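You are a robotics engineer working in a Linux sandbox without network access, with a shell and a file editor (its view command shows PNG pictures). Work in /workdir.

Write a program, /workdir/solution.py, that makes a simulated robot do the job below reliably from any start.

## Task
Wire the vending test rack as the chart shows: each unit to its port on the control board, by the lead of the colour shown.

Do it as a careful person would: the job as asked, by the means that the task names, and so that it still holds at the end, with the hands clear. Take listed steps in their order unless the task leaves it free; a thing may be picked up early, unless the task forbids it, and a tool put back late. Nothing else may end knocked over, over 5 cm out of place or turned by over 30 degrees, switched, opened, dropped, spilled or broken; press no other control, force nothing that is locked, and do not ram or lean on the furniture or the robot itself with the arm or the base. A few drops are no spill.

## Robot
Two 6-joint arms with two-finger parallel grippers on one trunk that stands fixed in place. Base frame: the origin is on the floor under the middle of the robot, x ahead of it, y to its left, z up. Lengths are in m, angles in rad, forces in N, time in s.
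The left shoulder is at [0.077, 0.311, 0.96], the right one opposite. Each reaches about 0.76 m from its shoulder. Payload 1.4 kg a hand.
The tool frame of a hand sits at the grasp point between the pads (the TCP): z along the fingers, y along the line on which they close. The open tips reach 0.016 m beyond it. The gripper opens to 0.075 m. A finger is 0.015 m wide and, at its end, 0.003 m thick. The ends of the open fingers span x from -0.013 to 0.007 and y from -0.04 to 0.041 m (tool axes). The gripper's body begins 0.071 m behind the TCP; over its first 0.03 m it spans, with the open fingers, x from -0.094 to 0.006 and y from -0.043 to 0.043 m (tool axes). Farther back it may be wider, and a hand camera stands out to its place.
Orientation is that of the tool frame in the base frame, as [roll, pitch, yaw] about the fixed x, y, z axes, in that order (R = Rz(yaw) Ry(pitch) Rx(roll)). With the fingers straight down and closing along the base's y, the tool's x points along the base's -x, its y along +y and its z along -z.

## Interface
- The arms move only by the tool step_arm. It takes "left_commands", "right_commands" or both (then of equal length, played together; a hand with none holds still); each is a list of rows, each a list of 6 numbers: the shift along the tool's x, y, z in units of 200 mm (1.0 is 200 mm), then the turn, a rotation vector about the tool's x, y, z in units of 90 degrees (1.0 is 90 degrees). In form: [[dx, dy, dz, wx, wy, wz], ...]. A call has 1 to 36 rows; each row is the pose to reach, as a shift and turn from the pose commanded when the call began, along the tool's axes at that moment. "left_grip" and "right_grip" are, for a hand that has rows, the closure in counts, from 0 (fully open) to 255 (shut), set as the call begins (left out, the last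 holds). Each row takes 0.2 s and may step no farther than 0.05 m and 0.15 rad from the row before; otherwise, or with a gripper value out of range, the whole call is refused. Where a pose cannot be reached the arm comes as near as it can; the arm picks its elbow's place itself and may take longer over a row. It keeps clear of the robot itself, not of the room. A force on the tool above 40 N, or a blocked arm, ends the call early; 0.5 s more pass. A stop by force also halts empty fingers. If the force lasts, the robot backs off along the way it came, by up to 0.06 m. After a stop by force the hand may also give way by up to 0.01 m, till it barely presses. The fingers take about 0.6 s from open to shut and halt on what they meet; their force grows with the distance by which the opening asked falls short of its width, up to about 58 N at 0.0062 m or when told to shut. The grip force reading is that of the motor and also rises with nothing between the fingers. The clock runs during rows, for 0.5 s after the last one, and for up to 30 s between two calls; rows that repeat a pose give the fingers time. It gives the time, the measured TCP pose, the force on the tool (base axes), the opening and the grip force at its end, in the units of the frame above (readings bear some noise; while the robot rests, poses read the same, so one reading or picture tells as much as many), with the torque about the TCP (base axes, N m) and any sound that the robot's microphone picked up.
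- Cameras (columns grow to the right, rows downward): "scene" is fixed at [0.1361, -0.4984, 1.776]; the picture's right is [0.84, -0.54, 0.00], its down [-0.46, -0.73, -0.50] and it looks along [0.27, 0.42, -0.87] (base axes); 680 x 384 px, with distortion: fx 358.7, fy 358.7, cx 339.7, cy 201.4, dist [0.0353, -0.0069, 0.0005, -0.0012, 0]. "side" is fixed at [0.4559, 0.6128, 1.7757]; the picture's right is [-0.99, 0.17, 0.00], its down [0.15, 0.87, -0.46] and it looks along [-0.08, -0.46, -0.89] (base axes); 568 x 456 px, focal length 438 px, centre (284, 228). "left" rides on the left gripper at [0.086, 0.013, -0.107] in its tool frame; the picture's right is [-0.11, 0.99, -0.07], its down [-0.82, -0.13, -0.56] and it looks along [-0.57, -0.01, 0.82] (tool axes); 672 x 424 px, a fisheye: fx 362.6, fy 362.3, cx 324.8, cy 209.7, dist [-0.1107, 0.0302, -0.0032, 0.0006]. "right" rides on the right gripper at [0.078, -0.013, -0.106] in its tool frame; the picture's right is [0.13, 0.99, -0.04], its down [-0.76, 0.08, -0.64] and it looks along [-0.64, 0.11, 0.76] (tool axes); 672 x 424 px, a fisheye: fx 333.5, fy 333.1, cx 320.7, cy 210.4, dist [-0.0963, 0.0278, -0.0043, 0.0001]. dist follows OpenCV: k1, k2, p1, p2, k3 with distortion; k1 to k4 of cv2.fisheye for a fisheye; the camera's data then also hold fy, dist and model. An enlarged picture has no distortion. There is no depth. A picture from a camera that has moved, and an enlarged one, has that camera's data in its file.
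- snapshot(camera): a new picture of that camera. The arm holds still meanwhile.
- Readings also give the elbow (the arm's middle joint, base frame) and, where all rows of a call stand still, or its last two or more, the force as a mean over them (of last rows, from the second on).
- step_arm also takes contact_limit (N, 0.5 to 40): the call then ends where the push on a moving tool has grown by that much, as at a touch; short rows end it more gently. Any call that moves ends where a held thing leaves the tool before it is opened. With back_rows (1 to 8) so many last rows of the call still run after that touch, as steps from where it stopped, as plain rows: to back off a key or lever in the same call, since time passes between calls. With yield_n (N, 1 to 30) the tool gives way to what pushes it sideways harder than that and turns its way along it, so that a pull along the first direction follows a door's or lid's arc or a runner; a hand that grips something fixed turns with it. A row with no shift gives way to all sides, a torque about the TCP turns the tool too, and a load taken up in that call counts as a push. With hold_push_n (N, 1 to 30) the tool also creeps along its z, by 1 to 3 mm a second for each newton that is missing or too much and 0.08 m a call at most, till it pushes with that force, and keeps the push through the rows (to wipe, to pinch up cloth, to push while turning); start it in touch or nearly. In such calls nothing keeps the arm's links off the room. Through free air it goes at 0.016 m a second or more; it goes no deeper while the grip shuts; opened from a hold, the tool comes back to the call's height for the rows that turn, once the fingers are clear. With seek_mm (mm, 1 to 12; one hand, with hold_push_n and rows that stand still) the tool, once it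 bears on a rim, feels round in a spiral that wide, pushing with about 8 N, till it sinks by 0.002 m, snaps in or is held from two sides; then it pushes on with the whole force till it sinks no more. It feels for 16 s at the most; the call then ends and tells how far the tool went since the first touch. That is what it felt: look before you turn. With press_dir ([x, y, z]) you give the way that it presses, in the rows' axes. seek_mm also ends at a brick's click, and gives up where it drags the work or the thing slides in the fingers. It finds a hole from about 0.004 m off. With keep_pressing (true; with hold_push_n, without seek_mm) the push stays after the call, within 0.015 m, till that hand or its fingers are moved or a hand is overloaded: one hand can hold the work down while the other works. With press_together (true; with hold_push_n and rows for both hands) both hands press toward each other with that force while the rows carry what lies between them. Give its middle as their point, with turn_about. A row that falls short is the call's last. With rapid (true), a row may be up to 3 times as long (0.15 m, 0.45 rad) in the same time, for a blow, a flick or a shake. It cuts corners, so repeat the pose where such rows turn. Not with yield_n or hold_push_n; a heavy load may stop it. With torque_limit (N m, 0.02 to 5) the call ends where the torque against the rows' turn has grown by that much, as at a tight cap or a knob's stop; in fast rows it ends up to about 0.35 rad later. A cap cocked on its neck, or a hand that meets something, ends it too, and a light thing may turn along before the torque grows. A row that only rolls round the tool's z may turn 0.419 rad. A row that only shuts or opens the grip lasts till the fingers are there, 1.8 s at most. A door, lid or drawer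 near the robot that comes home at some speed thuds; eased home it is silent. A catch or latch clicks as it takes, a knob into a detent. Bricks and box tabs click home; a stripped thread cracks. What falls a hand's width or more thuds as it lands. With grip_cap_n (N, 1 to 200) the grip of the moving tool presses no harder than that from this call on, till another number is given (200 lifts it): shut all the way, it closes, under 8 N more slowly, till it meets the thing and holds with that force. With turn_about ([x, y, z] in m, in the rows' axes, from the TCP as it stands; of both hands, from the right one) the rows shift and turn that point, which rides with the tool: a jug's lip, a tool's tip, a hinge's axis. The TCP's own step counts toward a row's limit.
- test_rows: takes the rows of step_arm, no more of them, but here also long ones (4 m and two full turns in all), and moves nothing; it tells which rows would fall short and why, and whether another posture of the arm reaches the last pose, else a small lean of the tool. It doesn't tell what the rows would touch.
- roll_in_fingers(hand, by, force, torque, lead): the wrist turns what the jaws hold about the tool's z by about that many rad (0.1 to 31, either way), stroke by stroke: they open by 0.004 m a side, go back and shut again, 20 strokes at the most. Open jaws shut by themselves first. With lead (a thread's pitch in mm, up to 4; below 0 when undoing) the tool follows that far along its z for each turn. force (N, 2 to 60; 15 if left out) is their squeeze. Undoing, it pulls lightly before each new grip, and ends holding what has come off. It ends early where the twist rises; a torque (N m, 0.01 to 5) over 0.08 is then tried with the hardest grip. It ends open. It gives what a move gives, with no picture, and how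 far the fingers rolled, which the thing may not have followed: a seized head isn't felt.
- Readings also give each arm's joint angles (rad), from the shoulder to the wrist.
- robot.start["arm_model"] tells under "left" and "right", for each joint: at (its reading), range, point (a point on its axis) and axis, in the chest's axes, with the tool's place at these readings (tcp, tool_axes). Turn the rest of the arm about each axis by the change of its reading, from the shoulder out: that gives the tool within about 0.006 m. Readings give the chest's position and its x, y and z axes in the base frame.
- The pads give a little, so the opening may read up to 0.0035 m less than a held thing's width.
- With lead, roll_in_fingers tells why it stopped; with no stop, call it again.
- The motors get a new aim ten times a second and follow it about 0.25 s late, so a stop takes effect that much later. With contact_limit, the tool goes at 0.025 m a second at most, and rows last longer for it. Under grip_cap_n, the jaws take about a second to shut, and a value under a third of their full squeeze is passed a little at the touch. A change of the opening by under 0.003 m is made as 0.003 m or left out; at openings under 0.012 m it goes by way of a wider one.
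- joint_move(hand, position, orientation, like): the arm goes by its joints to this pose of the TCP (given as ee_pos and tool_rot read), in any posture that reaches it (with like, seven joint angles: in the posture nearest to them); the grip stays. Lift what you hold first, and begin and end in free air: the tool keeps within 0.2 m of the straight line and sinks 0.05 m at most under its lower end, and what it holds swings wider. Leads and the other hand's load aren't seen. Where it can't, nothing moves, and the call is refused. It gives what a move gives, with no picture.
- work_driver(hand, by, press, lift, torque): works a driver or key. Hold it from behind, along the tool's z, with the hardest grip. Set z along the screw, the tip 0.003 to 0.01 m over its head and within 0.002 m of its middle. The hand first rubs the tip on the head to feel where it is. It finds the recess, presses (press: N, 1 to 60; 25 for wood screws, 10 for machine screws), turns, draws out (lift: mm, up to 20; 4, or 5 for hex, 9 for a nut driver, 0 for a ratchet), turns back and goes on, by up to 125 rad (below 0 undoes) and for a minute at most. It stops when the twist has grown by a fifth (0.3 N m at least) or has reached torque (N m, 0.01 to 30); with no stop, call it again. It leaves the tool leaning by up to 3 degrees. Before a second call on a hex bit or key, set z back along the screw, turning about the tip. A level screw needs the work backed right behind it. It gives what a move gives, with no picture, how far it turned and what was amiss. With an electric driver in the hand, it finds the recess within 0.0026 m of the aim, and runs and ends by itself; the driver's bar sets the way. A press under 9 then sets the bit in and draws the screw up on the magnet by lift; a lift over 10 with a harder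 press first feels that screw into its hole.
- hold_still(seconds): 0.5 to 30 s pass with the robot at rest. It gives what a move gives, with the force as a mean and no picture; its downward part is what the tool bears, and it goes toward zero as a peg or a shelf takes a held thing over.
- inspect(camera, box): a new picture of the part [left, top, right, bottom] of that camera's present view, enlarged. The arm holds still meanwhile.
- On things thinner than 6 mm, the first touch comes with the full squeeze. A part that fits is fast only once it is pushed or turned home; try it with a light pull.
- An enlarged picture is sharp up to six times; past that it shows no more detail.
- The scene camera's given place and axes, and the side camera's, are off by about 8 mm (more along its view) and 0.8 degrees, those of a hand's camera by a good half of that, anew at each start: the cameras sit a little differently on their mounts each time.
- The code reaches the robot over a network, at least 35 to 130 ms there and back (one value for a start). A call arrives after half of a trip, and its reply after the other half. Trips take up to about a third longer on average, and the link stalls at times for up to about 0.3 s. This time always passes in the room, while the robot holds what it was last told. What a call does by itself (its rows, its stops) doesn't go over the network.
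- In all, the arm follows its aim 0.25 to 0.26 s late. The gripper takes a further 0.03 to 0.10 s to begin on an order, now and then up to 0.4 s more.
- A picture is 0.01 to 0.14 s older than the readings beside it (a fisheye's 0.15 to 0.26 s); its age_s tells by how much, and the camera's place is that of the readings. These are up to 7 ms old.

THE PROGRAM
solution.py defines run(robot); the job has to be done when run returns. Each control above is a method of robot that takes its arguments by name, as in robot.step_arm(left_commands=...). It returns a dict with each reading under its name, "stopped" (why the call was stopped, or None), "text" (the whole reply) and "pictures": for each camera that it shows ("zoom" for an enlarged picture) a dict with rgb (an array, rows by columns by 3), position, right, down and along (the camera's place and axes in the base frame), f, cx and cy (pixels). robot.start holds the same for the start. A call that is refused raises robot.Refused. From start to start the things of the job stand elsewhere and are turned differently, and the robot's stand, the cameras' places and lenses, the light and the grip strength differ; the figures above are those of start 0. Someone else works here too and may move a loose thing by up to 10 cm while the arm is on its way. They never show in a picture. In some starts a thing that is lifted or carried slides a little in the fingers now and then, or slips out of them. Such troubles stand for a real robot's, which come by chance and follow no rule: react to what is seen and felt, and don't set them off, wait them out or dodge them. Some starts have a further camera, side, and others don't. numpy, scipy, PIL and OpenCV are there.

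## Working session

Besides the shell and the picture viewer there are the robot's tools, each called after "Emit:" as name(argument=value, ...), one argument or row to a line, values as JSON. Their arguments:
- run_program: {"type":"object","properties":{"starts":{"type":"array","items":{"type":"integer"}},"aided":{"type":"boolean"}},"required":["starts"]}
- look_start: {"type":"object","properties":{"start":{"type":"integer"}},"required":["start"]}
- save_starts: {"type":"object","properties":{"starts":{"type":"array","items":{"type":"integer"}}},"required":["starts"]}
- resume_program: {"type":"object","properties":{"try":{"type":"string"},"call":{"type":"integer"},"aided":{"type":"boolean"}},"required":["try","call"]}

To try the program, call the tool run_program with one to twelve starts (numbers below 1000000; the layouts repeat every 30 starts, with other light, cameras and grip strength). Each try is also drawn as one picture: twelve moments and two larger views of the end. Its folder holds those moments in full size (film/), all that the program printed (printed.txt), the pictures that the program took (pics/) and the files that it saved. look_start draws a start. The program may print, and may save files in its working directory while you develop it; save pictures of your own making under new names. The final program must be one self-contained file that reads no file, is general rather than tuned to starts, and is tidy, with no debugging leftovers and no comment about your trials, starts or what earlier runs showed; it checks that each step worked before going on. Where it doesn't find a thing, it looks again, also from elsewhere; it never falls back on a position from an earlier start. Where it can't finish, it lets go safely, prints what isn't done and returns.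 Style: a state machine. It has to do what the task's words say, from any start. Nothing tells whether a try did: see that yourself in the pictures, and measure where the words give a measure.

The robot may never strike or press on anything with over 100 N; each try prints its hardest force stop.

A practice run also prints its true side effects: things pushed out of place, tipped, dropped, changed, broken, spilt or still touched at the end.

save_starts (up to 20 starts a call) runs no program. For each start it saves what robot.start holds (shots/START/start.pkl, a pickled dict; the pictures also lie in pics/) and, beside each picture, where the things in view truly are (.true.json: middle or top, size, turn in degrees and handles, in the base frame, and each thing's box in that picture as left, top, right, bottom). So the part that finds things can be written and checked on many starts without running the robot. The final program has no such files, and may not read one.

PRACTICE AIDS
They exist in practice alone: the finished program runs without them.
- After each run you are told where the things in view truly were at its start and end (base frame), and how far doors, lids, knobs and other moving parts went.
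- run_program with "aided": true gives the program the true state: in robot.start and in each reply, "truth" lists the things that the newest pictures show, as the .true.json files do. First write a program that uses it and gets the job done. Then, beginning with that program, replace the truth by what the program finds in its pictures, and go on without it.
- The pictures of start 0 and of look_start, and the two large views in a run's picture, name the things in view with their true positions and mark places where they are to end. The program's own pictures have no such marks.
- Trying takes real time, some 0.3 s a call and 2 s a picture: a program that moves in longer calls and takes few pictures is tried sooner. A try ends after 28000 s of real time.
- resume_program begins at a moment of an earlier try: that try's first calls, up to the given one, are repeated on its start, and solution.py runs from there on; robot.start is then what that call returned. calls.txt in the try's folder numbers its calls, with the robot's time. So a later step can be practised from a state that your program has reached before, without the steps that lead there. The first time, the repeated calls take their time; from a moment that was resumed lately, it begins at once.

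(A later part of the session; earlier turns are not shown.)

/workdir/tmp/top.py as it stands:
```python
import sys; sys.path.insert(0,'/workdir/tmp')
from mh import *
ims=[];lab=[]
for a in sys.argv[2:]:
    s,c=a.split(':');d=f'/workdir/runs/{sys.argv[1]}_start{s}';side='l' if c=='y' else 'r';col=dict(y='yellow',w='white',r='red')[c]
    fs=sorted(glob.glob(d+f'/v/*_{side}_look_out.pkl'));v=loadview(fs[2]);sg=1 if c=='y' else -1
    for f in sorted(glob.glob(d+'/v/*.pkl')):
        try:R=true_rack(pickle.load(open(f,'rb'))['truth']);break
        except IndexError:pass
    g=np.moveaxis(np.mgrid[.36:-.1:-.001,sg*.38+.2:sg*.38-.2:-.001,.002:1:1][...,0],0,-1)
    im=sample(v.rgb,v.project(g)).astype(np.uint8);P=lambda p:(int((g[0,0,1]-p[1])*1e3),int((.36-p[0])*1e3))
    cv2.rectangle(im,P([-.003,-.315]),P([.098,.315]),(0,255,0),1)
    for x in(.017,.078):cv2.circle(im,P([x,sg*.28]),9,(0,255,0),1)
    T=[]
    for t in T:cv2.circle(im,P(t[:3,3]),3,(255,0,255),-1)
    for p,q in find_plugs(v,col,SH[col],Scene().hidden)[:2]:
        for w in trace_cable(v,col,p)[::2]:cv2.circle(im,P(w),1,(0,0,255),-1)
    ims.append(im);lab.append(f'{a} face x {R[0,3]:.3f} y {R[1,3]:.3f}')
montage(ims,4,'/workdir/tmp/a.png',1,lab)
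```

```bash
cd /workdir; python3 tmp/sum.py 028
```

```text
028_start3 [924] t=1008 rt=1898 FINISH red KEYPAD 
    blue@41: lPcaeuR(KE,0) lPcaeuR(A,0)
    green@113: lPcaeuR(BI,0) lPcaeuR(E,0)
    yellow@184: l-----D l--PHcL lPcaeubaeubaebaeubabaebaXL lPcaeuR(B,0) lPcaebaeubaebaebabaebaXL lPcabaXL lPcaXL lPcabaeubabaXL
    white@653: lPHFFFc?a?XL lPcaeuR(DI,0) lPcaeuR(C,0)
    red@814: lPHcaeuR(D,0) lPcaeuR(MO,0)RRRRRRRRR<finish>
    END ['A', 'B', 'BILLS', 'C', 'D', 'DISPLAY', 'E', 'KEYPAD', 'MOTOR'] 9
028_start6 [874] t=1134 rt=2037 FINISH red COINS 
    blue@41: lPcaeuR(KE,0) lPcaeuR(A,0)
    green@113: lPcaeuR(E,0) lPcaeuR(BI,0)
    yellow@185: l-PHcL lPcaeuR(B,0) lPcaeuR(CO,0)
    white@293: l--PHFFFFFFT l--PHFFFFFFT lPW lPHFFFFFFT
    red@747: lPHcaeuR(D,0) lPcaeuR(MO,0)RRRRRRRR<finish>
    END ['A', 'B', 'BILLS', 'COINS', 'D', 'E', 'KEYPAD', 'MOTOR'] 8
028_start8 [524] t=595 rt=1159 FINISH red COINS 
    blue@41: lPcaeuR(KE,0) lPcaeuR(A,0)
    green@108: lPcaeuR(E,0) lPcaeuR(BI,0)
    yellow@178: lPHFcaeuR(B,0) lPcaeuR(CO,0)
    white@285: lPHFcaXL lPcaeuR(C,0) lPcaeuR(DI,0)
    red@413: lPHcaeuR(D,0) lPcaeuR(MO,0)RRRRRRRRRR<finish>
    'B', 'BILLS', 'C', 'COINS', 'D', 'DISPLAY', 'E', 'KEYPAD', 'MOTOR'] 10
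028_start13 [735] t=925 rt=1712 FINISH red COINS 
    blue@41: lPcaeuR(KE,0) lPcaeuR(A,0)
    green@109: lPcaebaeuR(E,0) lPcaeuR(BI,0)
    yellow@197: lPHcaeuR(B,0) lPcaeuR(CO,0)
    white@280: lPHFFFFFFT lPHFFFFFFT lPHFFFFFFT
    red@625: lPHcaeuR(D,0) lPcaeuR(MO,0)RRRRRRRR<finish>
    END ['A', 'B', 'BILLS', 'COINS', 'D', 'E', 'KEYPAD', 'MOTOR'] 8
028_start16 [505] t=540 rt=1090 FINISH red COINS 
    blue@41: lPcaeuR(KE,0) lPcaeuR(A,0)
    green@112: lPcaeuR(E,0) lPcaeuR(BI,0)
    yellow@185: lPHcaeuR(B,0) lPcaeuR(CO,0)
    white@271: lPHFcaeuR(C,0) lPcaeuR(DI,0)
    red@377: lPHcabaeuR(D,0) lPcaeuR(MO,0)RRRRRRRRRR<finish>
    'B', 'BILLS', 'C', 'COINS', 'D', 'DISPLAY', 'E', 'KEYPAD', 'MOTOR'] 10
028_start18 [490] t=532 rt=1047 FINISH red COINS 
    blue@41: lPcaeuR(KE,0) lPcaeuR(A,0)
    green@112: lPcaeuR(E,0) lPcaeuR(BI,0)
    yellow@182: l--PHcL lPcaeuR(B,0) lPcabaeuR(CO,0)
    white@294: lPHcaeuR(C,0) lPcaeuR(DI,0)
    red@375: lPHcaeuR(D,0) lPcaeuR(MO,0)RRRRRRRRRR<finish>
    'B', 'BILLS', 'C', 'COINS', 'D', 'DISPLAY', 'E', 'KEYPAD', 'MOTOR'] 10
028_start20 [607] t=710 rt=1264 FINISH red COINS 
    blue@41: lPcaeuR(KE,0) lPcaeuR(A,0)
    green@118: lPcaeuR(E,0) lPcaeuR(BI,0)
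    yellow@189: l-PW l--PHcL lPW lPcaXL lPcaeuR(B,0) lPc?a?XL lPcaeuR(CO,0)
    white@405: l--PHcL lPcaeuR(C,0) lPcaeuR(DI,0)
    red@502: lPHcaeuR(D,0) l lRRRRRRRRR<finish>
    END ['A', 'B', 'BILLS', 'C', 'COINS', 'D', 'DISPLAY', 'E', 'KEYPAD'] 9
028_start22 [520] t=572 rt=1123 FINISH red COINS 
    blue@41: lPcaeuR(KE,0) lPcaeuR(A,0)
    green@107: lPcaeuR(BI,0) lPcaeuR(E,0)
    yellow@177: l--PHcL lPcaeuR(B,0) lPcaeuR(CO,0)
    white@283: l-PHcL lPcaeuR(C,0) lPcaeuR(DI,0)
    red@385: l-PHcL lPcaeuR(D,0) lPcaeuR(MO,0)RRRRRRRRRR<finish>
    'B', 'BILLS', 'C', 'COINS', 'D', 'DISPLAY', 'E', 'KEYPAD', 'MOTOR'] 10
028_start23 [510] t=576 rt=1092 FINISH red COINS 
    blue@41: lPcaeuR(KE,0) lPcaeuR(A,0)
    green@110: lPcaeuR(E,0) lPcaeuR(BI,0)
    yellow@180: l-PW l-PHcL lPcaeuR(B,0) lPcaeuR(CO,0)
    white@291: l--PHcL lPcaeuR(C,0) lPcaeuR(DI,0)
    red@389: l-----D lPHcaeuR(D,0) lPcaeuR(MO,0)RRRRRRRRRR<finish>
    'B', 'BILLS', 'C', 'COINS', 'D', 'DISPLAY', 'E', 'KEYPAD', 'MOTOR'] 10
028_start24 [547] t=614 rt=1206 FINISH red COINS 
    blue@41: lPcaeuR(KE,0) lPcaeuR(A,0)
    green@111: lPcaeuR(E,0) lPcaeuR(BI,0)
    yellow@179: lPHFcaeuR(B,0) lPcaeuR(CO,0)
    white@290: lPHcaeuR(C,0) lPcaeuR(DI,0)
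    red@374: l--PHcL l-Pc?L lPcaeuR(MO,0) lPW lPcaXL lPcaeuR(D,0)RRRRRRRRRR<finish>
    'B', 'BILLS', 'C', 'COINS', 'D', 'DISPLAY', 'E', 'KEYPAD', 'MOTOR'] 10
028_start25 [500] t=563 rt=1082 FINISH red COINS 
    blue@41: lPcaeuR(KE,0) lPcaeuR(A,0)
    green@112: lPcaeuR(BI,0) lPcaeuR(E,0)
    yellow@181: lPHcaeuR(B,0) lPcaeuR(CO,0)
    white@263: l-PHcL lPW lPc?a?XL lPcaeuR(DI,0) lPcaeuR(C,0)
    red@389: lPHcaeuR(D,0) lPcaeuR(MO,0)RRRRRRRRRR<finish>
    'B', 'BILLS', 'C', 'COINS', 'D', 'DISPLAY', 'E', 'KEYPAD', 'MOTOR'] 10
028_start28 [606] t=654 rt=1396 FINISH red COINS 
    blue@45: lPcaeuR(KE,0) lPcaeuR(A,0)
    green@116: lPcaeuR(BI,0) lPcaeuR(E,0)
    yellow@184: lPHFcaeuR(B,0) lPcaeuR(CO,0)
    white@297: lPHcaeuR(C,0) lPcaeuR(DI,0)
    red@380: l-PHcL lPW lPcabababababa?XL lPcaeuR(MO,0) lPcaeuR(D,0)RRRRRRRRRR<finish>
    'B', 'BILLS', 'C', 'COINS', 'D', 'DISPLAY', 'E', 'KEYPAD', 'MOTOR'] 10
```

```bash
cd /workdir; cat tmp/lg.py; python3 tmp/lg.py 028_start13 280 420 | grep -v -e 'tip_rack 1[1-4]' -e confirm | cut -c1-150 | head -70
```

```text
import sys,glob; sys.path.insert(0,'/workdir/dev')
from harness import *
d,a,b=sys.argv[1:4]
for n,name,k,o,dt in loadlog('/workdir/runs/'+d):
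    if int(a)<=n<=int(b) and name=='step_arm':
        h='left' if 'left_commands' in k else 'right'
        print(n,h[0],len(k[h+'_commands']),np.round(np.array(k[h+'_commands'][-1])*[200,200,200,90,90,90],1),k.get(h+'_grip',''),o[h+'_ee_pos'],o[h+'_contact_force'],o[h+'_width'],np.round(np.delete(o[h+'_joint angles'],2),2),(o['stopped'] or '')[:90],o.get('heard') or '')
280 l 9 [  50.2  157.5 -189.5    0.8   12.5    2.3]  [0.2836, 0.4541, 0.9999] [-0.3, -0.1, -1.6] 0.0312 [-0.63 -0.15  1.88  1.11  1.38 -0.64]  
281 r 9 [-212.4  170.3   93.7   -3.2   -6.8   -0.8] 0 [0.5267, -0.2919, 0.9933] [-0.7, -0.4, 0.2] 0.0749 [ 0.02  0.44  1.28  0.9   1.58 -0.02]  
283 r 8 [-17.   15.1 220.  -13.4 -14.7   2.6] 133 [0.6493, -0.2767, 0.8119] [-1.4, 0.6, 0.8] 0.0361 [-0.04  0.91  1.35  0.1   1.31  0.01]  
285 r 4 [21.6 -7.9 20.1  0.4 -0.3  0.9]  [0.6524, -0.2782, 0.7855] [-1.1, 0.9, 0.1] 0.0361 [-0.04  0.97  1.36  0.02  1.31  0.02]  
287 r 3 [18.6 -4.8 12.6  0.1  0.5 -0.2]  [0.6501, -0.2782, 0.7655] [-0.3, 0.8, 1.9] 0.0361 [-0.04  1.01  1.38 -0.02  1.31  0.02]  
288 r 2 [ 1.5 -0.4  0.2  0.   0.2 -0.2]  [0.6502, -0.2784, 0.7654] [0.0, 0.7, 2.8] 0.0357 [-0.04  1.01  1.38 -0.03  1.3   0.02]  
289 r 2 [ 0.2  0.2 -0.2  0.1  0.1 -0.1]  [0.6502, -0.2781, 0.7653] [0.6, 0.2, 2.5] 0.0357 [-0.04  1.01  1.38 -0.03  1.3   0.02]  
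290 r 3 [ 0.  0.  0. -0. -0.  0.] 255 [0.6498, -0.278, 0.7647] [0.4, 0.6, 2.4] 0.0122 [-0.04  1.01  1.38 -0.03  1.3   0.02]  
291 r 3 [-14.6   5.8 -26.6   0.    0.   -0. ]  [0.6415, -0.2789, 0.7852] [2.0, -0.2, -1.6] 0.0122 [-0.04  0.94  1.44 -0.01  1.31  0.02]  
292 r 2 [-22.9   6.5 -23.5  -0.   -0.   -0. ]  [0.6272, -0.2796, 0.8003] [6.4, 0.2, -6.5] 0.0122 [-0.04  0.88  1.44  0.1   1.31  0.02]  
293 r 2 [-22.8   6.5 -23.6  -0.   -0.   -0. ]  [0.6147, -0.2795, 0.8157] [1.2, 0.5, -7.7] 0.0122 [-0.04  0.84  1.42  0.22  1.31  0.01]  
294 r 3 [33.  -7.7 36.2 -0.4 -0.6 -0.1]  [0.6339, -0.2778, 0.8019] [1.6, -0.6, 1.6] 0.0122 [-0.04  0.88  1.44  0.06  1.31  0.01]  
295 l 11 [-240.4 -164.9  202.4    0.3    5.2   -2.1] 214 [0.5762, 0.2829, 0.8916] [-14.7, 0.7, -2.9] 0.0122 [0.04 1.01 0.67 1.19 1.59 0.03]  
296 l 7 [28.  -1.2 34.2  0.   0.  -0. ]  [0.5658, 0.2838, 0.8501] [12.3, -0.1, 0.0] 0.0122 [0.04 0.9  1.04 0.9  1.59 0.03]  
297 l 3 [45.2 -0.9 -2.7  0.1 12.1  0.4]  [0.562, 0.283, 0.8495] [6.5, 0.3, 0.4] 0.0122 [0.04 0.93 0.98 0.97 1.59 0.03]  
298 l 2 [ 3.7 -0.1 -2.1 -0.   0.   0. ]  [0.5617, 0.2828, 0.8496] [3.4, 1.5, -1.6] 0.0122 [0.04 0.92 1.01 0.95 1.59 0.03]  
299 l 2 [ 7.6 -0.2 -0.1  0.   1.7  0. ]  [0.5615, 0.2826, 0.8502] [16.9, -0.1, -1.1] 0.0122 [0.04 0.91 1.01 0.95 1.59 0.03]  
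300 l 2 [ 7.5 -0.2 -0.1  0.   1.7  0. ]  [0.5611, 0.2828, 0.8496] [8.2, -0.7, -2.2] 0.0122 [0.04 0.91 1.02 0.94 1.58 0.03]  
301 l 2 [ 7.6 -0.2 -0.2  0.   1.7  0. ]  [0.5606, 0.2822, 0.8504] [13.5, 0.9, -2.3] 0.0122 [0.04 0.91 1.02 0.94 1.58 0.03]  
302 l 2 [ 7.7 -0.2 -0.2  0.   1.7  0. ]  [0.5588, 0.2823, 0.8501] [3.1, 0.6, -0.7] 0.0118 [0.04 0.91 1.02 0.95 1.58 0.03]  
303 l 2 [ 9.  -0.2 -0.8  0.   1.7  0. ]  [0.5585, 0.2821, 0.8506] [14.8, 0.8, -1.3] 0.0122 [0.04 0.9  1.03 0.94 1.59 0.03]  
304 l 2 [ 7.4 -0.2 -0.1  0.   1.7  0. ]  [0.558, 0.2821, 0.8502] [3.7, 1.9, -2.4] 0.0122 [0.04 0.89 1.04 0.93 1.59 0.03]  
305 l 2 [ 7.6 -0.2 -0.2  0.   1.7  0. ]  [0.5579, 0.282, 0.8506] [17.3, 0.2, -0.5] 0.0122 [0.04 0.89 1.05 0.93 1.58 0.03]  
306 l 2 [ 7.1 -0.1 -0.   0.   1.7  0. ]  [0.5575, 0.2818, 0.8506] [16.8, 0.2, -1.1] 0.0122 [0.04 0.88 1.06 0.92 1.58 0.03]  
307 l 2 [ 7.4 -0.2 -0.1  0.   1.7  0. ]  [0.5568, 0.2818, 0.8508] [15.5, 0.5, -2.0] 0.0122 [0.04 0.89 1.05 0.93 1.58 0.03]  
308 l 2 [ 7.7 -0.2 -0.2  0.   1.7  0. ]  [0.5564, 0.2818, 0.8509] [21.8, 1.1, -1.7] 0.0122 [0.04 0.89 1.05 0.93 1.58 0.03]  
309 l 2 [ 7.4 -0.1 -0.1  0.   1.7  0. ]  [0.5327, 0.2813, 0.8613] [11.2, 1.3, 3.0] 0.0118 [0.04 0.86 1.06 1.03 1.58 0.04]  
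310 l 2 [ 1.3 -0.1 -7.  -0.1 -6.3 -0.1]  [0.5112, 0.2806, 0.8681] [10.2, -0.2, 3.6] 0.0122 [0.04 0.74 1.23 0.97 1.58 0.04]  
311 r 2 [  0.3 -36.6  -5.    0.3   0.1  -0.2]  [0.6354, -0.3138, 0.7973] [-5.4, 0.8, -0.1] 0.0122 [-0.11  0.91  1.41  0.08  1.26 -0.04]  
312 r 2 [  0.5 -36.6  -4.9   0.3   0.1  -0.2]  [0.6309, -0.3461, 0.7873] [-8.2, 2.4, 1.5] 0.0122 [-0.18  0.95  1.36  0.13  1.21 -0.09]  
313 r 2 [  0.6 -36.6  -4.8   0.3   0.2  -0.2]  [0.6243, -0.3714, 0.7766] [-4.8, 3.6, 0.7] 0.0122 [-0.24  1.    1.3   0.22  1.15 -0.14]  
314 r 2 [  0.8 -36.5  -4.7   0.3   0.2  -0.2]  [0.6171, -0.3894, 0.7685] [-9.2, 6.1, 0.0] 0.0122 [-0.29  1.05  1.2   0.33  1.08 -0.18]  
315 r 2 [30.4 37.   1.1 -0.2 -0.1  0.2]  [0.6124, -0.3808, 0.7689] [7.2, -2.0, -1.4] 0.0122 [-0.26  0.95  1.46  0.05  1.14 -0.16]  
316 r 2 [-15.9  25.6 -11.5  -0.2  -0.1   0.1]  [0.6149, -0.367, 0.7891] [4.1, -1.4, -1.8] 0.0122 [-0.22  0.89  1.49  0.05  1.19 -0.14]  
317 r 2 [-15.9  25.7 -11.5  -0.2  -0.1   0.1]  [0.618, -0.3465, 0.8156] [9.3, -2.6, -3.0] 0.0122 [-0.18  0.82  1.5   0.08  1.22 -0.1 ]  
318 r 2 [-15.9  25.7 -11.4  -0.2  -0.1   0.1]  [0.618, -0.3248, 0.8395] [3.5, -0.9, -1.6] 0.0122 [-0.13  0.76  1.5   0.12  1.25 -0.07]  
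319 r 2 [-29.5   0.9 -32.8   1.7  -0.1  -0.6]  [0.6029, -0.3268, 0.8662] [-1.1, -0.4, -5.3] 0.0122 [-0.14  0.7   1.47  0.28  1.27 -0.07]  
320 r 2 [-29.5  -0.3 -32.8   1.7  -0.1  -0.6]  [0.583, -0.3283, 0.8828] [-0.9, 1.4, -7.4] 0.0122 [-0.14  0.68  1.39  0.49  1.28 -0.08]  
321 l 18 [-148.2    4.4  -15.7   -0.2  -24.9   -0.7]  [0.5755, 0.2829, 0.852] [-13.2, 0.7, -0.8] 0.0122 [0.04 0.99 0.86 1.02 1.6  0.03]  
322 l 3 [-15.7   0.8 -57.8  -0.    0.    0. ]  [0.5761, 0.2835, 0.9111] [-12.2, 1.0, -2.6] 0.0122 [0.04 1.04 0.52 1.3  1.6  0.03]  
323 l 11 [ 256.6  172.8 -161.6   -0.3   -5.2    2.1]  [0.284, 0.4556, 0.9989] [1.3, 0.9, 1.0] 0.0122 [-0.63 -0.14  1.88  1.1   1.38 -0.63]  
324 r 8 [ 73.1  38.6 115.5  -3.7  -0.1   1.5]  [0.6363, -0.2803, 0.8041] [-4.3, 0.3, 1.4] 0.0122 [-0.04  0.88  1.45  0.03  1.31  0.01]  
325 l 17 [-126.1 -531.1  157.3   -1.2  -42.3   -3.2] 214 [0.4413, -0.0762, 0.8828] [0.7, -1.8, 0.5] 0.0122 [0.98 0.66 1.65 0.03 2.42 0.62]  
326 l 8 [22.3 -0.1 43.1 -0.  -0.1  0. ]  [0.4609, -0.0806, 0.8385] [-3.7, 2.2, 0.1] 0.0122 [ 0.95  0.79  1.62 -0.09  2.38  0.58]  
327 l 3 [-42.9   4.4   5.6  -2.   -6.4  -6.7]  [0.4627, -0.0798, 0.8415] [-7.1, -0.7, -1.1] 0.0122 [ 0.95  0.78  1.62 -0.1   2.39  0.58]  
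328 l 2 [-8.9  0.1  3.1 -0.3 -0.9 -1. ]  [0.4638, -0.0802, 0.8445] [-12.6, 4.5, -0.3] 0.0122 [ 0.95  0.78  1.61 -0.09  2.4   0.58]  
329 l 2 [-7.8  0.1  2.7 -0.3 -0.9 -1. ]  [0.4642, -0.0809, 0.8473] [-11.8, -1.3, -0.6] 0.0122 [ 0.95  0.78  1.61 -0.09  2.39  0.58]  
330 l 2 [-6.9  0.2  2.3 -0.3 -0.9 -1. ]  [0.4667, -0.0823, 0.854] [-15.8, 4.6, 0.7] 0.0122 [ 0.95  0.77  1.61 -0.1   2.41  0.57]  
331 l 2 [-3.2 -0.4  1.6  0.  -0.  -0. ]  [0.4679, -0.0826, 0.8571] [-12.0, 0.0, -0.8] 0.0122 [ 0.95  0.77  1.6  -0.1   2.41  0.56]  
332 l 2 [-8.   0.1  2.8 -0.3 -0.9 -1. ]  [0.4695, -0.0827, 0.8593] [-14.4, 0.4, -0.3] 0.0122 [ 0.95  0.77  1.6  -0.1   2.41  0.56]  
333 l 2 [-8.5 -0.   3.2 -0.3 -0.9 -1. ]  [0.5197, -0.0609, 0.8972] [-2.8, 5.9, -0.4] 0.0122 [ 0.87  0.77  1.56 -0.23  2.48  0.56]  
334 l 3 [-48.1  -9.5  29.7   1.1   1.4   2.2]  [0.5642, -0.0632, 0.9588] [0.4, -0.4, 0.1] 0.0122 [ 0.8   0.77  1.32 -0.08  2.4   0.49]  
335 r 2 [  0.3 -36.6  -5.    0.3   0.1  -0.2]  [0.6383, -0.3151, 0.7985] [-10.2, 3.6, 1.9] 0.0122 [-0.11  0.91  1.41  0.06  1.26 -0.04]  
336 r 2 [  0.5 -36.6  -4.9   0.3   0.1  -0.2]  [0.6333, -0.3478, 0.7885] [-10.2, 2.9, 1.5] 0.0122 [-0.18  0.95  1.37  0.12  1.22 -0.1 ]  
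337 r 2 [  0.6 -36.6  -4.8   0.3   0.2  -0.2]  [0.6251, -0.3716, 0.7777] [-13.6, 5.7, 1.6] 0.0122 [-0.23  1.    1.29  0.22  1.16 -0.14]  
338 r 2 [  0.8 -36.5  -4.7   0.3   0.2  -0.2]  [0.6173, -0.3888, 0.7697] [-14.9, 9.1, 2.1] 0.0122 [-0.28  1.05  1.2   0.33  1.08 -0.18]  
339 r 2 [29.5 37.8  0.6 -0.2 -0.1  0.2]  [0.6124, -0.3817, 0.7705] [7.0, -2.3, -0.9] 0.0122 [-0.26  0.94  1.46  0.05  1.15 -0.16]  
340 r 2 [-15.9  25.2 -11.6  -0.2  -0.1   0.1]  [0.6154, -0.3664, 0.7905] [1.8, -1.2, -0.9] 0.0122 [-0.22  0.88  1.49  0.05  1.2  -0.13]  
341 r 2 [-15.8  25.3 -11.5  -0.2  -0.1   0.1]  [0.619, -0.3467, 0.8164] [-3.2, -0.9, -0.2] 0.0122 [-0.18  0.82  1.49  0.09  1.23 -0.1 ]  
342 r 2 [-15.8  25.3 -11.5  -0.2  -0.1   0.1]  [0.6188, -0.3255, 0.8409] [3.2, -0.8, -0.7] 0.0122 [-0.14  0.76  1.5   0.12  1.25 -0.06]  
343 r 2 [-29.4   1.  -32.7   1.7  -0.1  -0.6]  [0.6023, -0.3267, 0.8647] [-5.7, 1.1, -3.4] 0.0122 [-0.13  0.7   1.46  0.29  1.27 -0.07]  
344 r 2 [-29.4  -0.2 -32.7   1.7  -0.1  -0.6]  [0.582, -0.3286, 0.8821] [-2.1, 1.5, -8.9] 0.0122 [-0.14  0.68  1.39  0.5   1.29 -0.08]  
345 l 18 [142.3  12.6 -85.    2.5   9.8   9.3]  [0.4418, -0.0783, 0.8405] [-1.5, 3.7, -0.1] 0.0122 [ 0.98  0.75  1.67 -0.08  2.42  0.62]  
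346 l 3 [-53.7   0.8 -27.3   0.   -0.   -0. ]  [0.4399, -0.0754, 0.8967] [2.3, -1.8, -1.9] 0.0122 [0.98 0.63 1.62 0.09 2.42 0.62]  
347 l 16 [ -18.1  537.3 -170.9    1.2   42.3    3.2]  [0.2841, 0.4541, 1.0003] [-1.6, -1.9, -2.1] 0.0122 [-0.63 -0.15  1.88  1.1   1.38 -0.63]  
348 r 8 [ 73.6  39.  116.1  -3.7  -0.1   1.5]  [0.6375, -0.2807, 0.8046] [-8.8, 1.2, 0.5] 0.0122 [-0.04  0.88  1.44  0.04  1.31  0.01]  
349 r 2 [  0.3 -36.6  -5.    0.3   0.1  -0.2]  [0.6389, -0.3147, 0.799] [-4.3, 0.5, 0.7] 0.0122 [-0.11  0.91  1.41  0.07  1.26 -0.04]  
350 r 2 [  0.5 -36.6  -4.9   0.3   0.1  -0.2]  [0.633, -0.3477, 0.7894] [-8.6, 2.6, -0.3] 0.0122 [-0.18  0.94  1.37  0.12  1.22 -0.1 ]  
351 r 2 [  0.6 -36.6  -4.8   0.3   0.2  -0.2]  [0.6243, -0.3723, 0.7774] [-13.0, 5.3, 0.9] 0.0122 [-0.23  0.99  1.3   0.22  1.16 -0.14]  
352 r 2 [  0.8 -36.5  -4.7   0.3   0.2  -0.2]  [0.6178, -0.3886, 0.7702] [-0.2, 4.8, -0.6] 0.0122 [-0.28  1.05  1.2   0.33  1.08 -0.18]  
```

```bash
cd /workdir; python3 tmp/lg.py 028_start6 293 440 | grep -v -e 'tip_rack 1[1-5]' -e confirm | cut -c1-150 | head -64;  python3 tmp/lg.py 028_start3 653 740 | grep -v -e 'tip_rack 1[1-5]' -e confirm | cut -c1-150 | head -34; python3 tmp/top.py 028 13:w 6:w 16:w 25:w
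```

```text
293 l 10 [ 101.8  148.1 -233.4   -1.5   11.9   -0.4]  [0.2877, 0.4487, 0.9996] [0.4, 0.1, -0.7] 0.031 [-0.63 -0.14  1.87  1.1   1.35 -0.56]  
294 r 11 [-227.3  142.4   83.2  -21.8   -1.9  -60.8] 0 [0.5179, -0.3042, 0.9974] [-3.8, -0.4, -1.1] 0.075 [-0.03  0.74  0.73  1.52  1.26 -1.18]  
296 r 12 [  33.  -121.9  196.9   15.5  -15.4   59.1] 133 [0.6488, -0.3201, 0.8063] [-5.9, 0.5, 1.8] 0.036 [-0.1   1.14  0.83  0.65  1.29 -0.11]  
298 r 4 [ 18.8 -11.7  27.1   0.7   0.2   1.3]  [0.6483, -0.3245, 0.7716] [0.1, -0.7, 0.5] 0.036 [-0.11  1.19  0.86  0.58  1.3  -0.1 ]  
300 r 3 [10.9 -4.7 11.8 -0.4 -0.  -0.7]  [0.6466, -0.3273, 0.7563] [0.1, -0.2, 0.7] 0.036 [-0.12  1.2   0.91  0.51  1.3  -0.1 ]  
301 r 3 [ 0.  0.  0.  0. -0. -0.] 255 [0.647, -0.3263, 0.757] [-1.7, 1.2, 1.3] 0.0124 [-0.12  1.2   0.91  0.52  1.29 -0.1 ]  
302 r 3 [ -8.    5.9 -29.2   0.    0.    0. ]  [0.6392, -0.3272, 0.7783] [13.9, -1.4, -3.2] 0.0124 [-0.12  1.12  0.98  0.52  1.29 -0.1 ]  
303 r 2 [-16.7   6.3 -28.2   0.   -0.   -0. ]  [0.6287, -0.3261, 0.8023] [12.9, -2.4, -2.8] 0.0124 [-0.12  1.07  0.96  0.63  1.29 -0.1 ]  
304 r 2 [-16.7   6.3 -28.2   0.   -0.   -0. ]  [0.6145, -0.3245, 0.8213] [-4.4, 2.0, -3.9] 0.0124 [-0.12  1.06  0.9   0.78  1.29 -0.1 ]  
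305 r 3 [27.9 -6.8 45.8 -0.2 -0.1 -0.6]  [0.6326, -0.3234, 0.7988] [-5.7, 0.4, 0.4] 0.0124 [-0.12  1.07  0.98  0.58  1.29 -0.1 ]  
306 l 13 [-290.6 -181.2  227.9    1.5   -9.2    0.2] 214 [0.645, 0.2753, 0.899] [13.9, 0.3, 1.5] 0.012 [0.04 1.06 0.59 0.95 1.56 0.05]  
307 l 7 [35.7  1.6 25.9 -0.   0.  -0. ]  [0.6343, 0.2748, 0.8585] [6.1, 0.0, 0.4] 0.012 [0.04 0.94 0.98 0.65 1.57 0.05]  
308 l 3 [52.6  1.8 -0.2 -0.5 12.5 -0. ]  [0.6308, 0.2753, 0.8566] [-1.2, 0.0, -0.6] 0.012 [0.04 0.98 0.92 0.73 1.57 0.06]  
309 l 2 [ 2.9  0.  -2.8 -0.   0.   0. ]  [0.6308, 0.2753, 0.8571] [9.5, -0.1, 1.8] 0.012 [0.04 0.96 0.95 0.7  1.57 0.06]  
310 l 2 [ 8.   0.3  0.4 -0.1  1.8 -0. ]  [0.6305, 0.2752, 0.857] [10.2, -0.2, 0.8] 0.012 [0.04 0.96 0.96 0.69 1.57 0.06]  
311 l 2 [ 8.2  0.3  0.2 -0.1  1.8 -0. ]  [0.6299, 0.2754, 0.8573] [13.1, -0.1, 1.0] 0.012 [0.04 0.95 0.97 0.68 1.57 0.06]  
312 l 2 [ 8.4  0.3 -0.  -0.1  1.8 -0. ]  [0.6296, 0.2753, 0.8571] [12.0, 0.2, -0.2] 0.012 [0.04 0.95 0.97 0.68 1.57 0.06]  
313 l 2 [ 8.1  0.3  0.2 -0.1  1.8 -0. ]  [0.629, 0.2754, 0.8572] [13.9, -0.4, 1.5] 0.012 [0.04 0.94 0.98 0.68 1.57 0.06]  
314 l 2 [ 8.4  0.3  0.  -0.1  1.8 -0. ]  [0.6287, 0.2752, 0.8571] [14.9, 0.2, 1.9] 0.012 [0.04 0.94 0.99 0.68 1.57 0.06]  
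315 l 2 [ 8.1  0.3  0.2 -0.1  1.8 -0. ]  [0.6284, 0.275, 0.8578] [24.2, 1.3, 1.0] 0.012 [0.04 0.94 0.99 0.67 1.57 0.06]  
316 l 2 [ 8.   0.3  0.3 -0.1  1.8 -0. ]  [0.6277, 0.276, 0.8573] [13.8, -0.6, -2.4] 0.012 [0.04 0.93 1.   0.66 1.57 0.06]  
317 l 2 [ 8.4  0.3 -0.  -0.1  1.8 -0. ]  [0.6274, 0.2753, 0.8572] [19.2, -0.3, 0.9] 0.012 [0.04 0.93 1.01 0.66 1.57 0.06]  
318 l 2 [ 7.9  0.3  0.3 -0.1  1.8 -0. ]  [0.6271, 0.2755, 0.857] [18.6, -0.2, 0.0] 0.012 [0.04 0.93 1.01 0.66 1.57 0.06]  
319 l 2 [ 7.9  0.3  0.3 -0.1  1.8 -0. ]  [0.6194, 0.2752, 0.8601] [6.7, 1.2, 2.0] 0.012 [0.04 0.92 1.   0.7  1.57 0.06]  
320 l 2 [ 7.9  0.2 -4.2 -0.  -0.   0. ]  [0.6181, 0.2759, 0.8621] [19.0, -0.2, 1.0] 0.012 [0.04 0.88 1.08 0.65 1.57 0.06]  
321 l 2 [-18.4  -0.7  -2.9   0.2  -4.7   0. ]  [0.6187, 0.2758, 0.862] [12.9, -0.5, -2.2] 0.012 [0.04 0.88 1.08 0.64 1.57 0.06]  
322 r 2 [  2.8 -35.   -2.9   0.1   0.1  -0. ]  [0.6238, -0.3512, 0.7839] [-3.3, 1.8, -1.7] 0.0125 [-0.17  1.12  0.93  0.64  1.25 -0.16]  
323 r 2 [  2.8 -35.   -2.9   0.1   0.1  -0. ]  [0.6159, -0.368, 0.7706] [-8.2, 6.2, -0.9] 0.0125 [-0.22  1.2   0.82  0.74  1.19 -0.2 ]  
324 r 1 [23.2 27.4  7.3 -0.1  0.   0. ]  [0.6117, -0.3637, 0.7679] [11.3, -1.9, -2.8] 0.0125 [-0.2   1.07  1.11  0.5   1.24 -0.18]  
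325 r 2 [-29.8  24.8  -4.   -0.   -0.1   0. ]  [0.6293, -0.3402, 0.7907] [-9.8, 2.3, 0.7] 0.0125 [-0.15  1.1   0.95  0.61  1.26 -0.14]  
326 r 2 [-29.7  24.8  -4.1  -0.   -0.1   0. ]  [0.6381, -0.3147, 0.8034] [7.1, -0.5, -1.7] 0.0125 [-0.1   1.2   0.7   0.81  1.29 -0.1 ]  
327 r 2 [-19.3  -0.  -36.5   1.6  -1.1  -0.3]  [0.6258, -0.3186, 0.8225] [14.1, -1.0, -4.0] 0.0125 [-0.1   1.18  0.65  0.92  1.31 -0.1 ]  
328 l 18 [-138.3   -4.4  -22.8    1.   -25.9    0.1]  [0.6428, 0.2752, 0.861] [-3.8, 0.1, 0.0] 0.012 [0.04 1.03 0.81 0.76 1.56 0.06]  
329 l 3 [-29.8  -1.9 -51.9  -0.    0.   -0. ]  [0.6431, 0.2764, 0.922] [3.3, -0.5, -0.6] 0.012 [0.04 1.07 0.49 1.04 1.56 0.06]  
330 l 13 [ 260.7  174.3 -258.6   -1.5    9.2   -0.2]  [0.2888, 0.4529, 1.0018] [-0.7, -0.4, 0.0] 0.012 [-0.64 -0.13  1.86  1.1   1.35 -0.57]  
331 r 4 [50.7 -5.5 42.3 -1.6  1.2  0.3]  [0.6378, -0.3249, 0.7958] [6.6, -1.1, 1.2] 0.0125 [-0.11  1.08  0.99  0.55  1.3  -0.1 ]  
332 l 17 [-134.2 -532.9  186.1    3.4  -40.9   -0.6] 214 [0.4901, -0.0821, 0.8893] [-3.7, 5.6, -0.3] 0.012 [ 0.89  0.72  1.54 -0.03  2.3   0.55]  
333 l 8 [21.6  2.1 43.3  0.  -0.1  0. ]  [0.5112, -0.0854, 0.8415] [-4.6, 3.5, 0.6] 0.012 [ 0.86  0.87  1.47 -0.1   2.25  0.52]  
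334 l 3 [-49.7   2.    2.9  -0.9  -7.6  -6.7]  [0.5135, -0.0822, 0.8467] [-7.6, -0.7, -0.8] 0.012 [ 0.85  0.85  1.49 -0.13  2.27  0.52]  
335 l 2 [-10.4  -0.5   3.2  -0.1  -1.1  -1. ]  [0.5141, -0.0822, 0.8519] [-11.5, 2.8, -2.5] 0.012 [ 0.85  0.84  1.49 -0.12  2.27  0.52]  
336 l 2 [-8.3 -0.3  2.2 -0.1 -1.1 -1. ]  [0.5161, -0.0832, 0.8551] [-11.0, 1.8, -1.1] 0.0121 [ 0.85  0.84  1.48 -0.13  2.27  0.52]  
337 l 2 [-10.1  -0.5   3.2  -0.1  -1.1  -1. ]  [0.519, -0.0837, 0.8603] [-12.6, 1.5, 0.1] 0.0121 [ 0.85  0.84  1.47 -0.13  2.28  0.52]  
338 l 2 [-3.6 -0.5  1.9  0.  -0.1  0. ]  [0.5216, -0.0847, 0.8644] [-14.6, 3.7, -1.2] 0.0121 [ 0.85  0.84  1.45 -0.1   2.28  0.52]  
339 l 2 [-3.3 -0.5  1.7  0.  -0.   0. ]  [0.5673, -0.0701, 0.9087] [5.8, -5.9, -1.8] 0.012 [ 0.79  0.84  1.4  -0.24  2.33  0.51]  
340 l 3 [-40.2  -7.8  25.9   0.5   1.5   2.1]  [0.6031, -0.07, 0.9546] [-3.2, 3.9, 0.4] 0.012 [ 0.74  0.87  1.16 -0.06  2.26  0.46]  
341 r 2 [  2.8 -35.   -2.9   0.1   0.1  -0. ]  [0.6267, -0.3545, 0.7841] [8.5, -0.5, -2.0] 0.0125 [-0.18  1.12  0.94  0.62  1.25 -0.16]  
342 r 2 [  2.8 -35.   -2.9   0.1   0.1  -0. ]  [0.6229, -0.3824, 0.7758] [-5.4, 2.2, 0.6] 0.0125 [-0.23  1.18  0.85  0.69  1.22 -0.21]  
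343 r 2 [  2.8 -34.9  -3.    0.1   0.1  -0. ]  [0.6265, -0.4142, 0.7717] [-3.6, 3.1, 0.5] 0.0125 [-0.29  1.29  0.64  0.81  1.18 -0.28]  
344 r 1 [11.4 16.2  4.6 -0.   0.   0. ]  [0.6222, -0.4119, 0.7653] [11.0, -3.1, -2.2] 0.0125 [-0.28  1.21  0.84  0.66  1.2  -0.27]  
345 r 2 [-22.6  26.8 -12.5  -0.   -0.1   0. ]  [0.6332, -0.3915, 0.7907] [-10.6, 3.3, -0.5] 0.0125 [-0.24  1.18  0.78  0.71  1.23 -0.23]  
346 r 2 [-22.6  26.8 -12.5  -0.   -0.1   0. ]  [0.6463, -0.3653, 0.8237] [14.0, -2.5, -0.4] 0.0125 [-0.19  1.19  0.66  0.81  1.25 -0.18]  
347 r 2 [-22.4  26.9 -12.5  -0.   -0.1   0. ]  [0.6543, -0.3415, 0.8496] [-10.9, 1.3, -0.1] 0.0125 [-0.14  1.26  0.41  0.98  1.27 -0.14]  
348 r 2 [-17.8   2.2 -36.9   1.8  -1.6  -0.4]  [0.6427, -0.3455, 0.8753] [-9.9, 1.8, -4.1] 0.0125 [-0.14  1.19  0.44  1.03  1.3  -0.14]  
349 r 2 [-17.1   1.2 -36.4   1.9  -2.   -0.4]  [0.6256, -0.3428, 0.9043] [-11.1, 4.3, -3.8] 0.0125 [-0.14  1.16  0.37  1.17  1.31 -0.13]  
350 l 18 [134.6  14.2 -74.9   0.9   9.6   7.4]  [0.4921, -0.0786, 0.8424] [-1.1, 1.6, -1.9] 0.012 [ 0.88  0.81  1.58 -0.15  2.3   0.55]  
351 l 3 [-53.3  -3.1 -28.    0.   -0.   -0. ]  [0.4903, -0.0772, 0.8998] [-3.4, 5.7, -1.3] 0.012 [0.88 0.7  1.52 0.03 2.3  0.55]  
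352 l 17 [ -18.4  520.6 -246.4   -3.4   40.9    0.6]  [0.2879, 0.4473, 1.004] [-0.7, -1.1, -1.2] 0.012 [-0.62 -0.15  1.86  1.12  1.35 -0.56]  
353 r 8 [ 88.6  12.  109.5  -3.8   3.6   0.8]  [0.6376, -0.3301, 0.7971] [3.8, -0.5, 1.7] 0.0125 [-0.12  1.08  0.99  0.56  1.29 -0.12]  
354 r 2 [  2.8 -35.   -2.9   0.1   0.1  -0. ]  [0.6374, -0.3629, 0.7911] [-9.1, 1.4, 0.2] 0.0125 [-0.18  1.13  0.9   0.61  1.26 -0.17]  
355 r 2 [  2.8 -35.   -2.9   0.1   0.1  -0. ]  [0.6352, -0.3953, 0.7867] [-2.5, 1.0, -1.2] 0.0125 [-0.24  1.18  0.81  0.68  1.23 -0.23]  
356 r 2 [  2.8 -34.9  -3.    0.1   0.1  -0. ]  [0.6258, -0.4149, 0.7731] [-10.4, 5.0, 0.1] 0.0125 [-0.29  1.28  0.65  0.81  1.19 -0.27]  
357 r 1 [11.3 15.8  3.  -0.   0.   0. ]  [0.6218, -0.4126, 0.7681] [14.3, -4.2, -2.1] 0.0125 [-0.28  1.2   0.85  0.66  1.2  -0.27]  
358 r 2 [-22.7  26.8 -12.3  -0.   -0.1   0. ]  [0.6342, -0.3927, 0.7927] [-5.5, 0.7, -0.6] 0.0125 [-0.24  1.18  0.78  0.72  1.23 -0.23]  
359 r 2 [-22.7  26.8 -12.3  -0.   -0.1   0. ]  [0.6465, -0.368, 0.8298] [-11.2, 2.9, -0.3] 0.0125 [-0.19  1.18  0.64  0.83  1.25 -0.18]  
653 l 9 [  -9.4  118.4 -229.6   -1.4   13.4    0.1]  [0.275, 0.4557, 0.996] [0.1, -0.9, -1.4] 0.031 [-0.68 -0.24  1.98  1.02  1.33 -0.66]  
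654 r 10 [-213.5  189.2  109.1   -0.7   -4.4    1. ] 0 [0.5255, -0.2615, 0.9855] [-3.4, 0.3, -1.2] 0.0749 [0.07 0.52 1.17 1.   1.57 0.1 ]  
656 r 8 [  3.5  -9.5 204.4 -21.  -12.5  -9.2] 133 [0.609, -0.2636, 0.7978] [-2.6, 0.4, -0.2] 0.036 [-0.05  0.88  1.42  0.19  1.14 -0.12]  
658 r 3 [17.6 -8.1 18.6  0.3 -0.7  0.1]  [0.6132, -0.2649, 0.776] [0.3, -0.3, 0.7] 0.036 [-0.05  0.93  1.46  0.09  1.15 -0.12]  
660 r 3 [19.4 -4.9 12.6 -0.3  1.   0.2]  [0.6076, -0.2661, 0.7538] [-0.7, 0.6, 1.7] 0.036 [-0.06  0.97  1.47  0.05  1.14 -0.12]  
661 r 3 [0. 0. 0. 0. 0. 0.] 255 [0.6071, -0.2647, 0.7547] [-2.3, 0.5, 2.6] 0.0122 [-0.06  0.97  1.47  0.05  1.13 -0.12]  
662 r 3 [-12.6   7.8 -27.2   0.    0.   -0. ]  [0.5989, -0.2668, 0.7772] [3.1, 0.4, -1.9] 0.0122 [-0.06  0.89  1.51  0.1   1.13 -0.13]  
663 r 2 [-21.    8.7 -24.6   0.   -0.   -0. ]  [0.5872, -0.2669, 0.7994] [0.1, -0.4, -3.7] 0.0122 [-0.06  0.83  1.5   0.21  1.13 -0.13]  
664 r 2 [-20.9   8.7 -24.6   0.   -0.   -0. ]  [0.5751, -0.2663, 0.8201] [-0.4, 0.6, -4.3] 0.012 [-0.06  0.78  1.48  0.34  1.13 -0.13]  
665 r 3 [ 33.6 -10.1  40.6   0.1  -0.3  -0.2]  [0.5944, -0.2677, 0.7937] [-2.1, -0.1, 2.2] 0.012 [-0.06  0.84  1.52  0.14  1.14 -0.13]  
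666 l 11 [-249.8 -142.7  212.4    1.9    1.7    0.1] 214 [0.5913, 0.3139, 0.9105] [-11.8, 0.1, -3.1] 0.012 [-0.02  0.86  0.88  0.97  1.57 -0.06]  
667 l 7 [30.2 -0.8 32.  -0.   0.   0. ]  [0.5865, 0.3137, 0.8661] [5.9, -0.3, 0.9] 0.012 [-0.02  0.81  1.16  0.71  1.57 -0.06]  
668 l 3 [49.2 -1.5 -3.3  0.4 12.1 -0.2]  [0.5827, 0.3136, 0.8668] [0.4, 0.3, -1.4] 0.012 [-0.02  0.82  1.13  0.76  1.57 -0.06]  
669 l 2 [ 3.5 -0.1 -2.4  0.   0.  -0. ]  [0.5826, 0.314, 0.8672] [10.2, 0.7, -0.4] 0.012 [-0.02  0.81  1.15  0.74  1.57 -0.06]  
670 l 2 [ 7.5 -0.2 -0.   0.1  1.7 -0. ]  [0.582, 0.315, 0.8672] [10.5, 0.9, 0.1] 0.012 [-0.02  0.81  1.16  0.74  1.57 -0.06]  
671 l 2 [ 7.9 -0.2 -0.3  0.1  1.7 -0. ]  [0.5815, 0.3153, 0.8664] [1.3, 0.0, -2.9] 0.012 [-0.03  0.81  1.16  0.74  1.57 -0.06]  
672 l 2 [ 7.8 -0.2 -0.2  0.1  1.7 -0. ]  [0.5813, 0.3148, 0.8667] [9.2, -0.9, -1.9] 0.012 [-0.02  0.81  1.16  0.74  1.57 -0.06]  
673 l 2 [ 7.5 -0.2 -0.   0.1  1.7 -0. ]  [0.5812, 0.3148, 0.8668] [10.4, -0.4, -2.1] 0.012 [-0.02  0.81  1.16  0.74  1.57 -0.06]  
674 l 2 [ 7.3 -0.2  0.   0.1  1.7 -0. ]  [0.581, 0.3151, 0.8671] [16.2, 0.3, -1.3] 0.012 [-0.02  0.81  1.16  0.74  1.57 -0.06]  
675 l 2 [ 7.4 -0.2 -0.   0.1  1.7 -0. ]  [0.579, 0.3153, 0.8673] [12.2, -0.6, -0.4] 0.012 [-0.02  0.8   1.16  0.75  1.57 -0.06]  
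676 l 2 [ 9.3 -0.3 -0.9  0.1  1.7 -0. ]  [0.5783, 0.3148, 0.8673] [8.7, 0.2, -1.5] 0.012 [-0.02  0.79  1.18  0.73  1.57 -0.06]  
677 l 2 [ 7.9 -0.2 -0.3  0.1  1.7 -0. ]  [0.5782, 0.3153, 0.8676] [16.8, 0.1, -0.7] 0.012 [-0.02  0.79  1.18  0.73  1.57 -0.06]  
678 l 2 [ 7.2 -0.2 -0.   0.1  1.7 -0. ]  [0.578, 0.3158, 0.8677] [19.5, 0.6, -1.0] 0.012 [-0.02  0.79  1.18  0.73  1.57 -0.06]  
679 l 2 [ 7.3 -0.2 -0.   0.1  1.7 -0. ]  [0.5777, 0.3154, 0.8676] [20.0, -0.6, -0.3] 0.012 [-0.02  0.79  1.18  0.74  1.57 -0.06]  
680 l 2 [ 7.3 -0.2 -0.1  0.1  1.7 -0. ]  [0.5774, 0.3155, 0.8675] [19.6, -0.2, -0.5] 0.012 [-0.02  0.79  1.18  0.73  1.57 -0.06]  
681 l 2 [ 7.3 -0.2 -0.1  0.1  1.7 -0. ]  [0.5771, 0.3155, 0.8677] [22.7, 0.3, -1.8] 0.012 [-0.02  0.79  1.19  0.73  1.57 -0.06]  
682 l 2 [ 7.3 -0.2 -0.1  0.1  1.7 -0. ]  [0.5933, 0.3152, 0.8711] [-0.1, 1.2, 0.7] 0.012 [-0.02  0.79  1.18  0.67  1.57 -0.06] stopped in row 2 (left 
683 r 2 [  2.9 -41.6 -10.1   0.2  -0.3  -0.2]  [0.587, -0.2982, 0.7821] [6.8, 0.0, -3.1] 0.0122 [-0.13  0.88  1.48  0.22  1.08 -0.19]  
684 r 2 [  2.9 -41.6 -10.1   0.2  -0.3  -0.2]  [0.5768, -0.3191, 0.771] [-0.3, 3.7, -2.0] 0.0122 [-0.2   0.94  1.4   0.33  0.99 -0.25]  
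685 r 2 [25.6 34.   7.3 -0.1  0.1  0.1]  [0.5722, -0.3138, 0.7665] [7.7, -0.4, -4.3] 0.0122 [-0.17  0.87  1.6   0.1   1.05 -0.22]  
686 r 2 [-29.6  18.5   5.6  -0.   -0.1  -0. ]  [0.5887, -0.293, 0.7854] [-9.6, 2.1, 1.3] 0.0122 [-0.12  0.87  1.5   0.18  1.09 -0.18]  
687 r 2 [-29.6  18.5   5.6  -0.   -0.1  -0. ]  [0.5972, -0.2708, 0.7948] [-8.0, 0.5, -1.5] 0.0122 [-0.07  0.9   1.39  0.29  1.12 -0.14]  
688 r 2 [-24.5   3.2 -34.    2.4  -0.3   0.6]  [0.5841, -0.2755, 0.8153] [3.8, 0.8, -7.5] 0.0122 [-0.07  0.84  1.38  0.41  1.16 -0.12]  
689 l 18 [ 1.7 -0.7 15.1  0.9  8.  -0. ]  [0.5882, 0.3152, 0.8606] [-5.7, 0.9, 0.3] 0.012 [-0.02  0.99  0.83  0.99  1.57 -0.06]  
```

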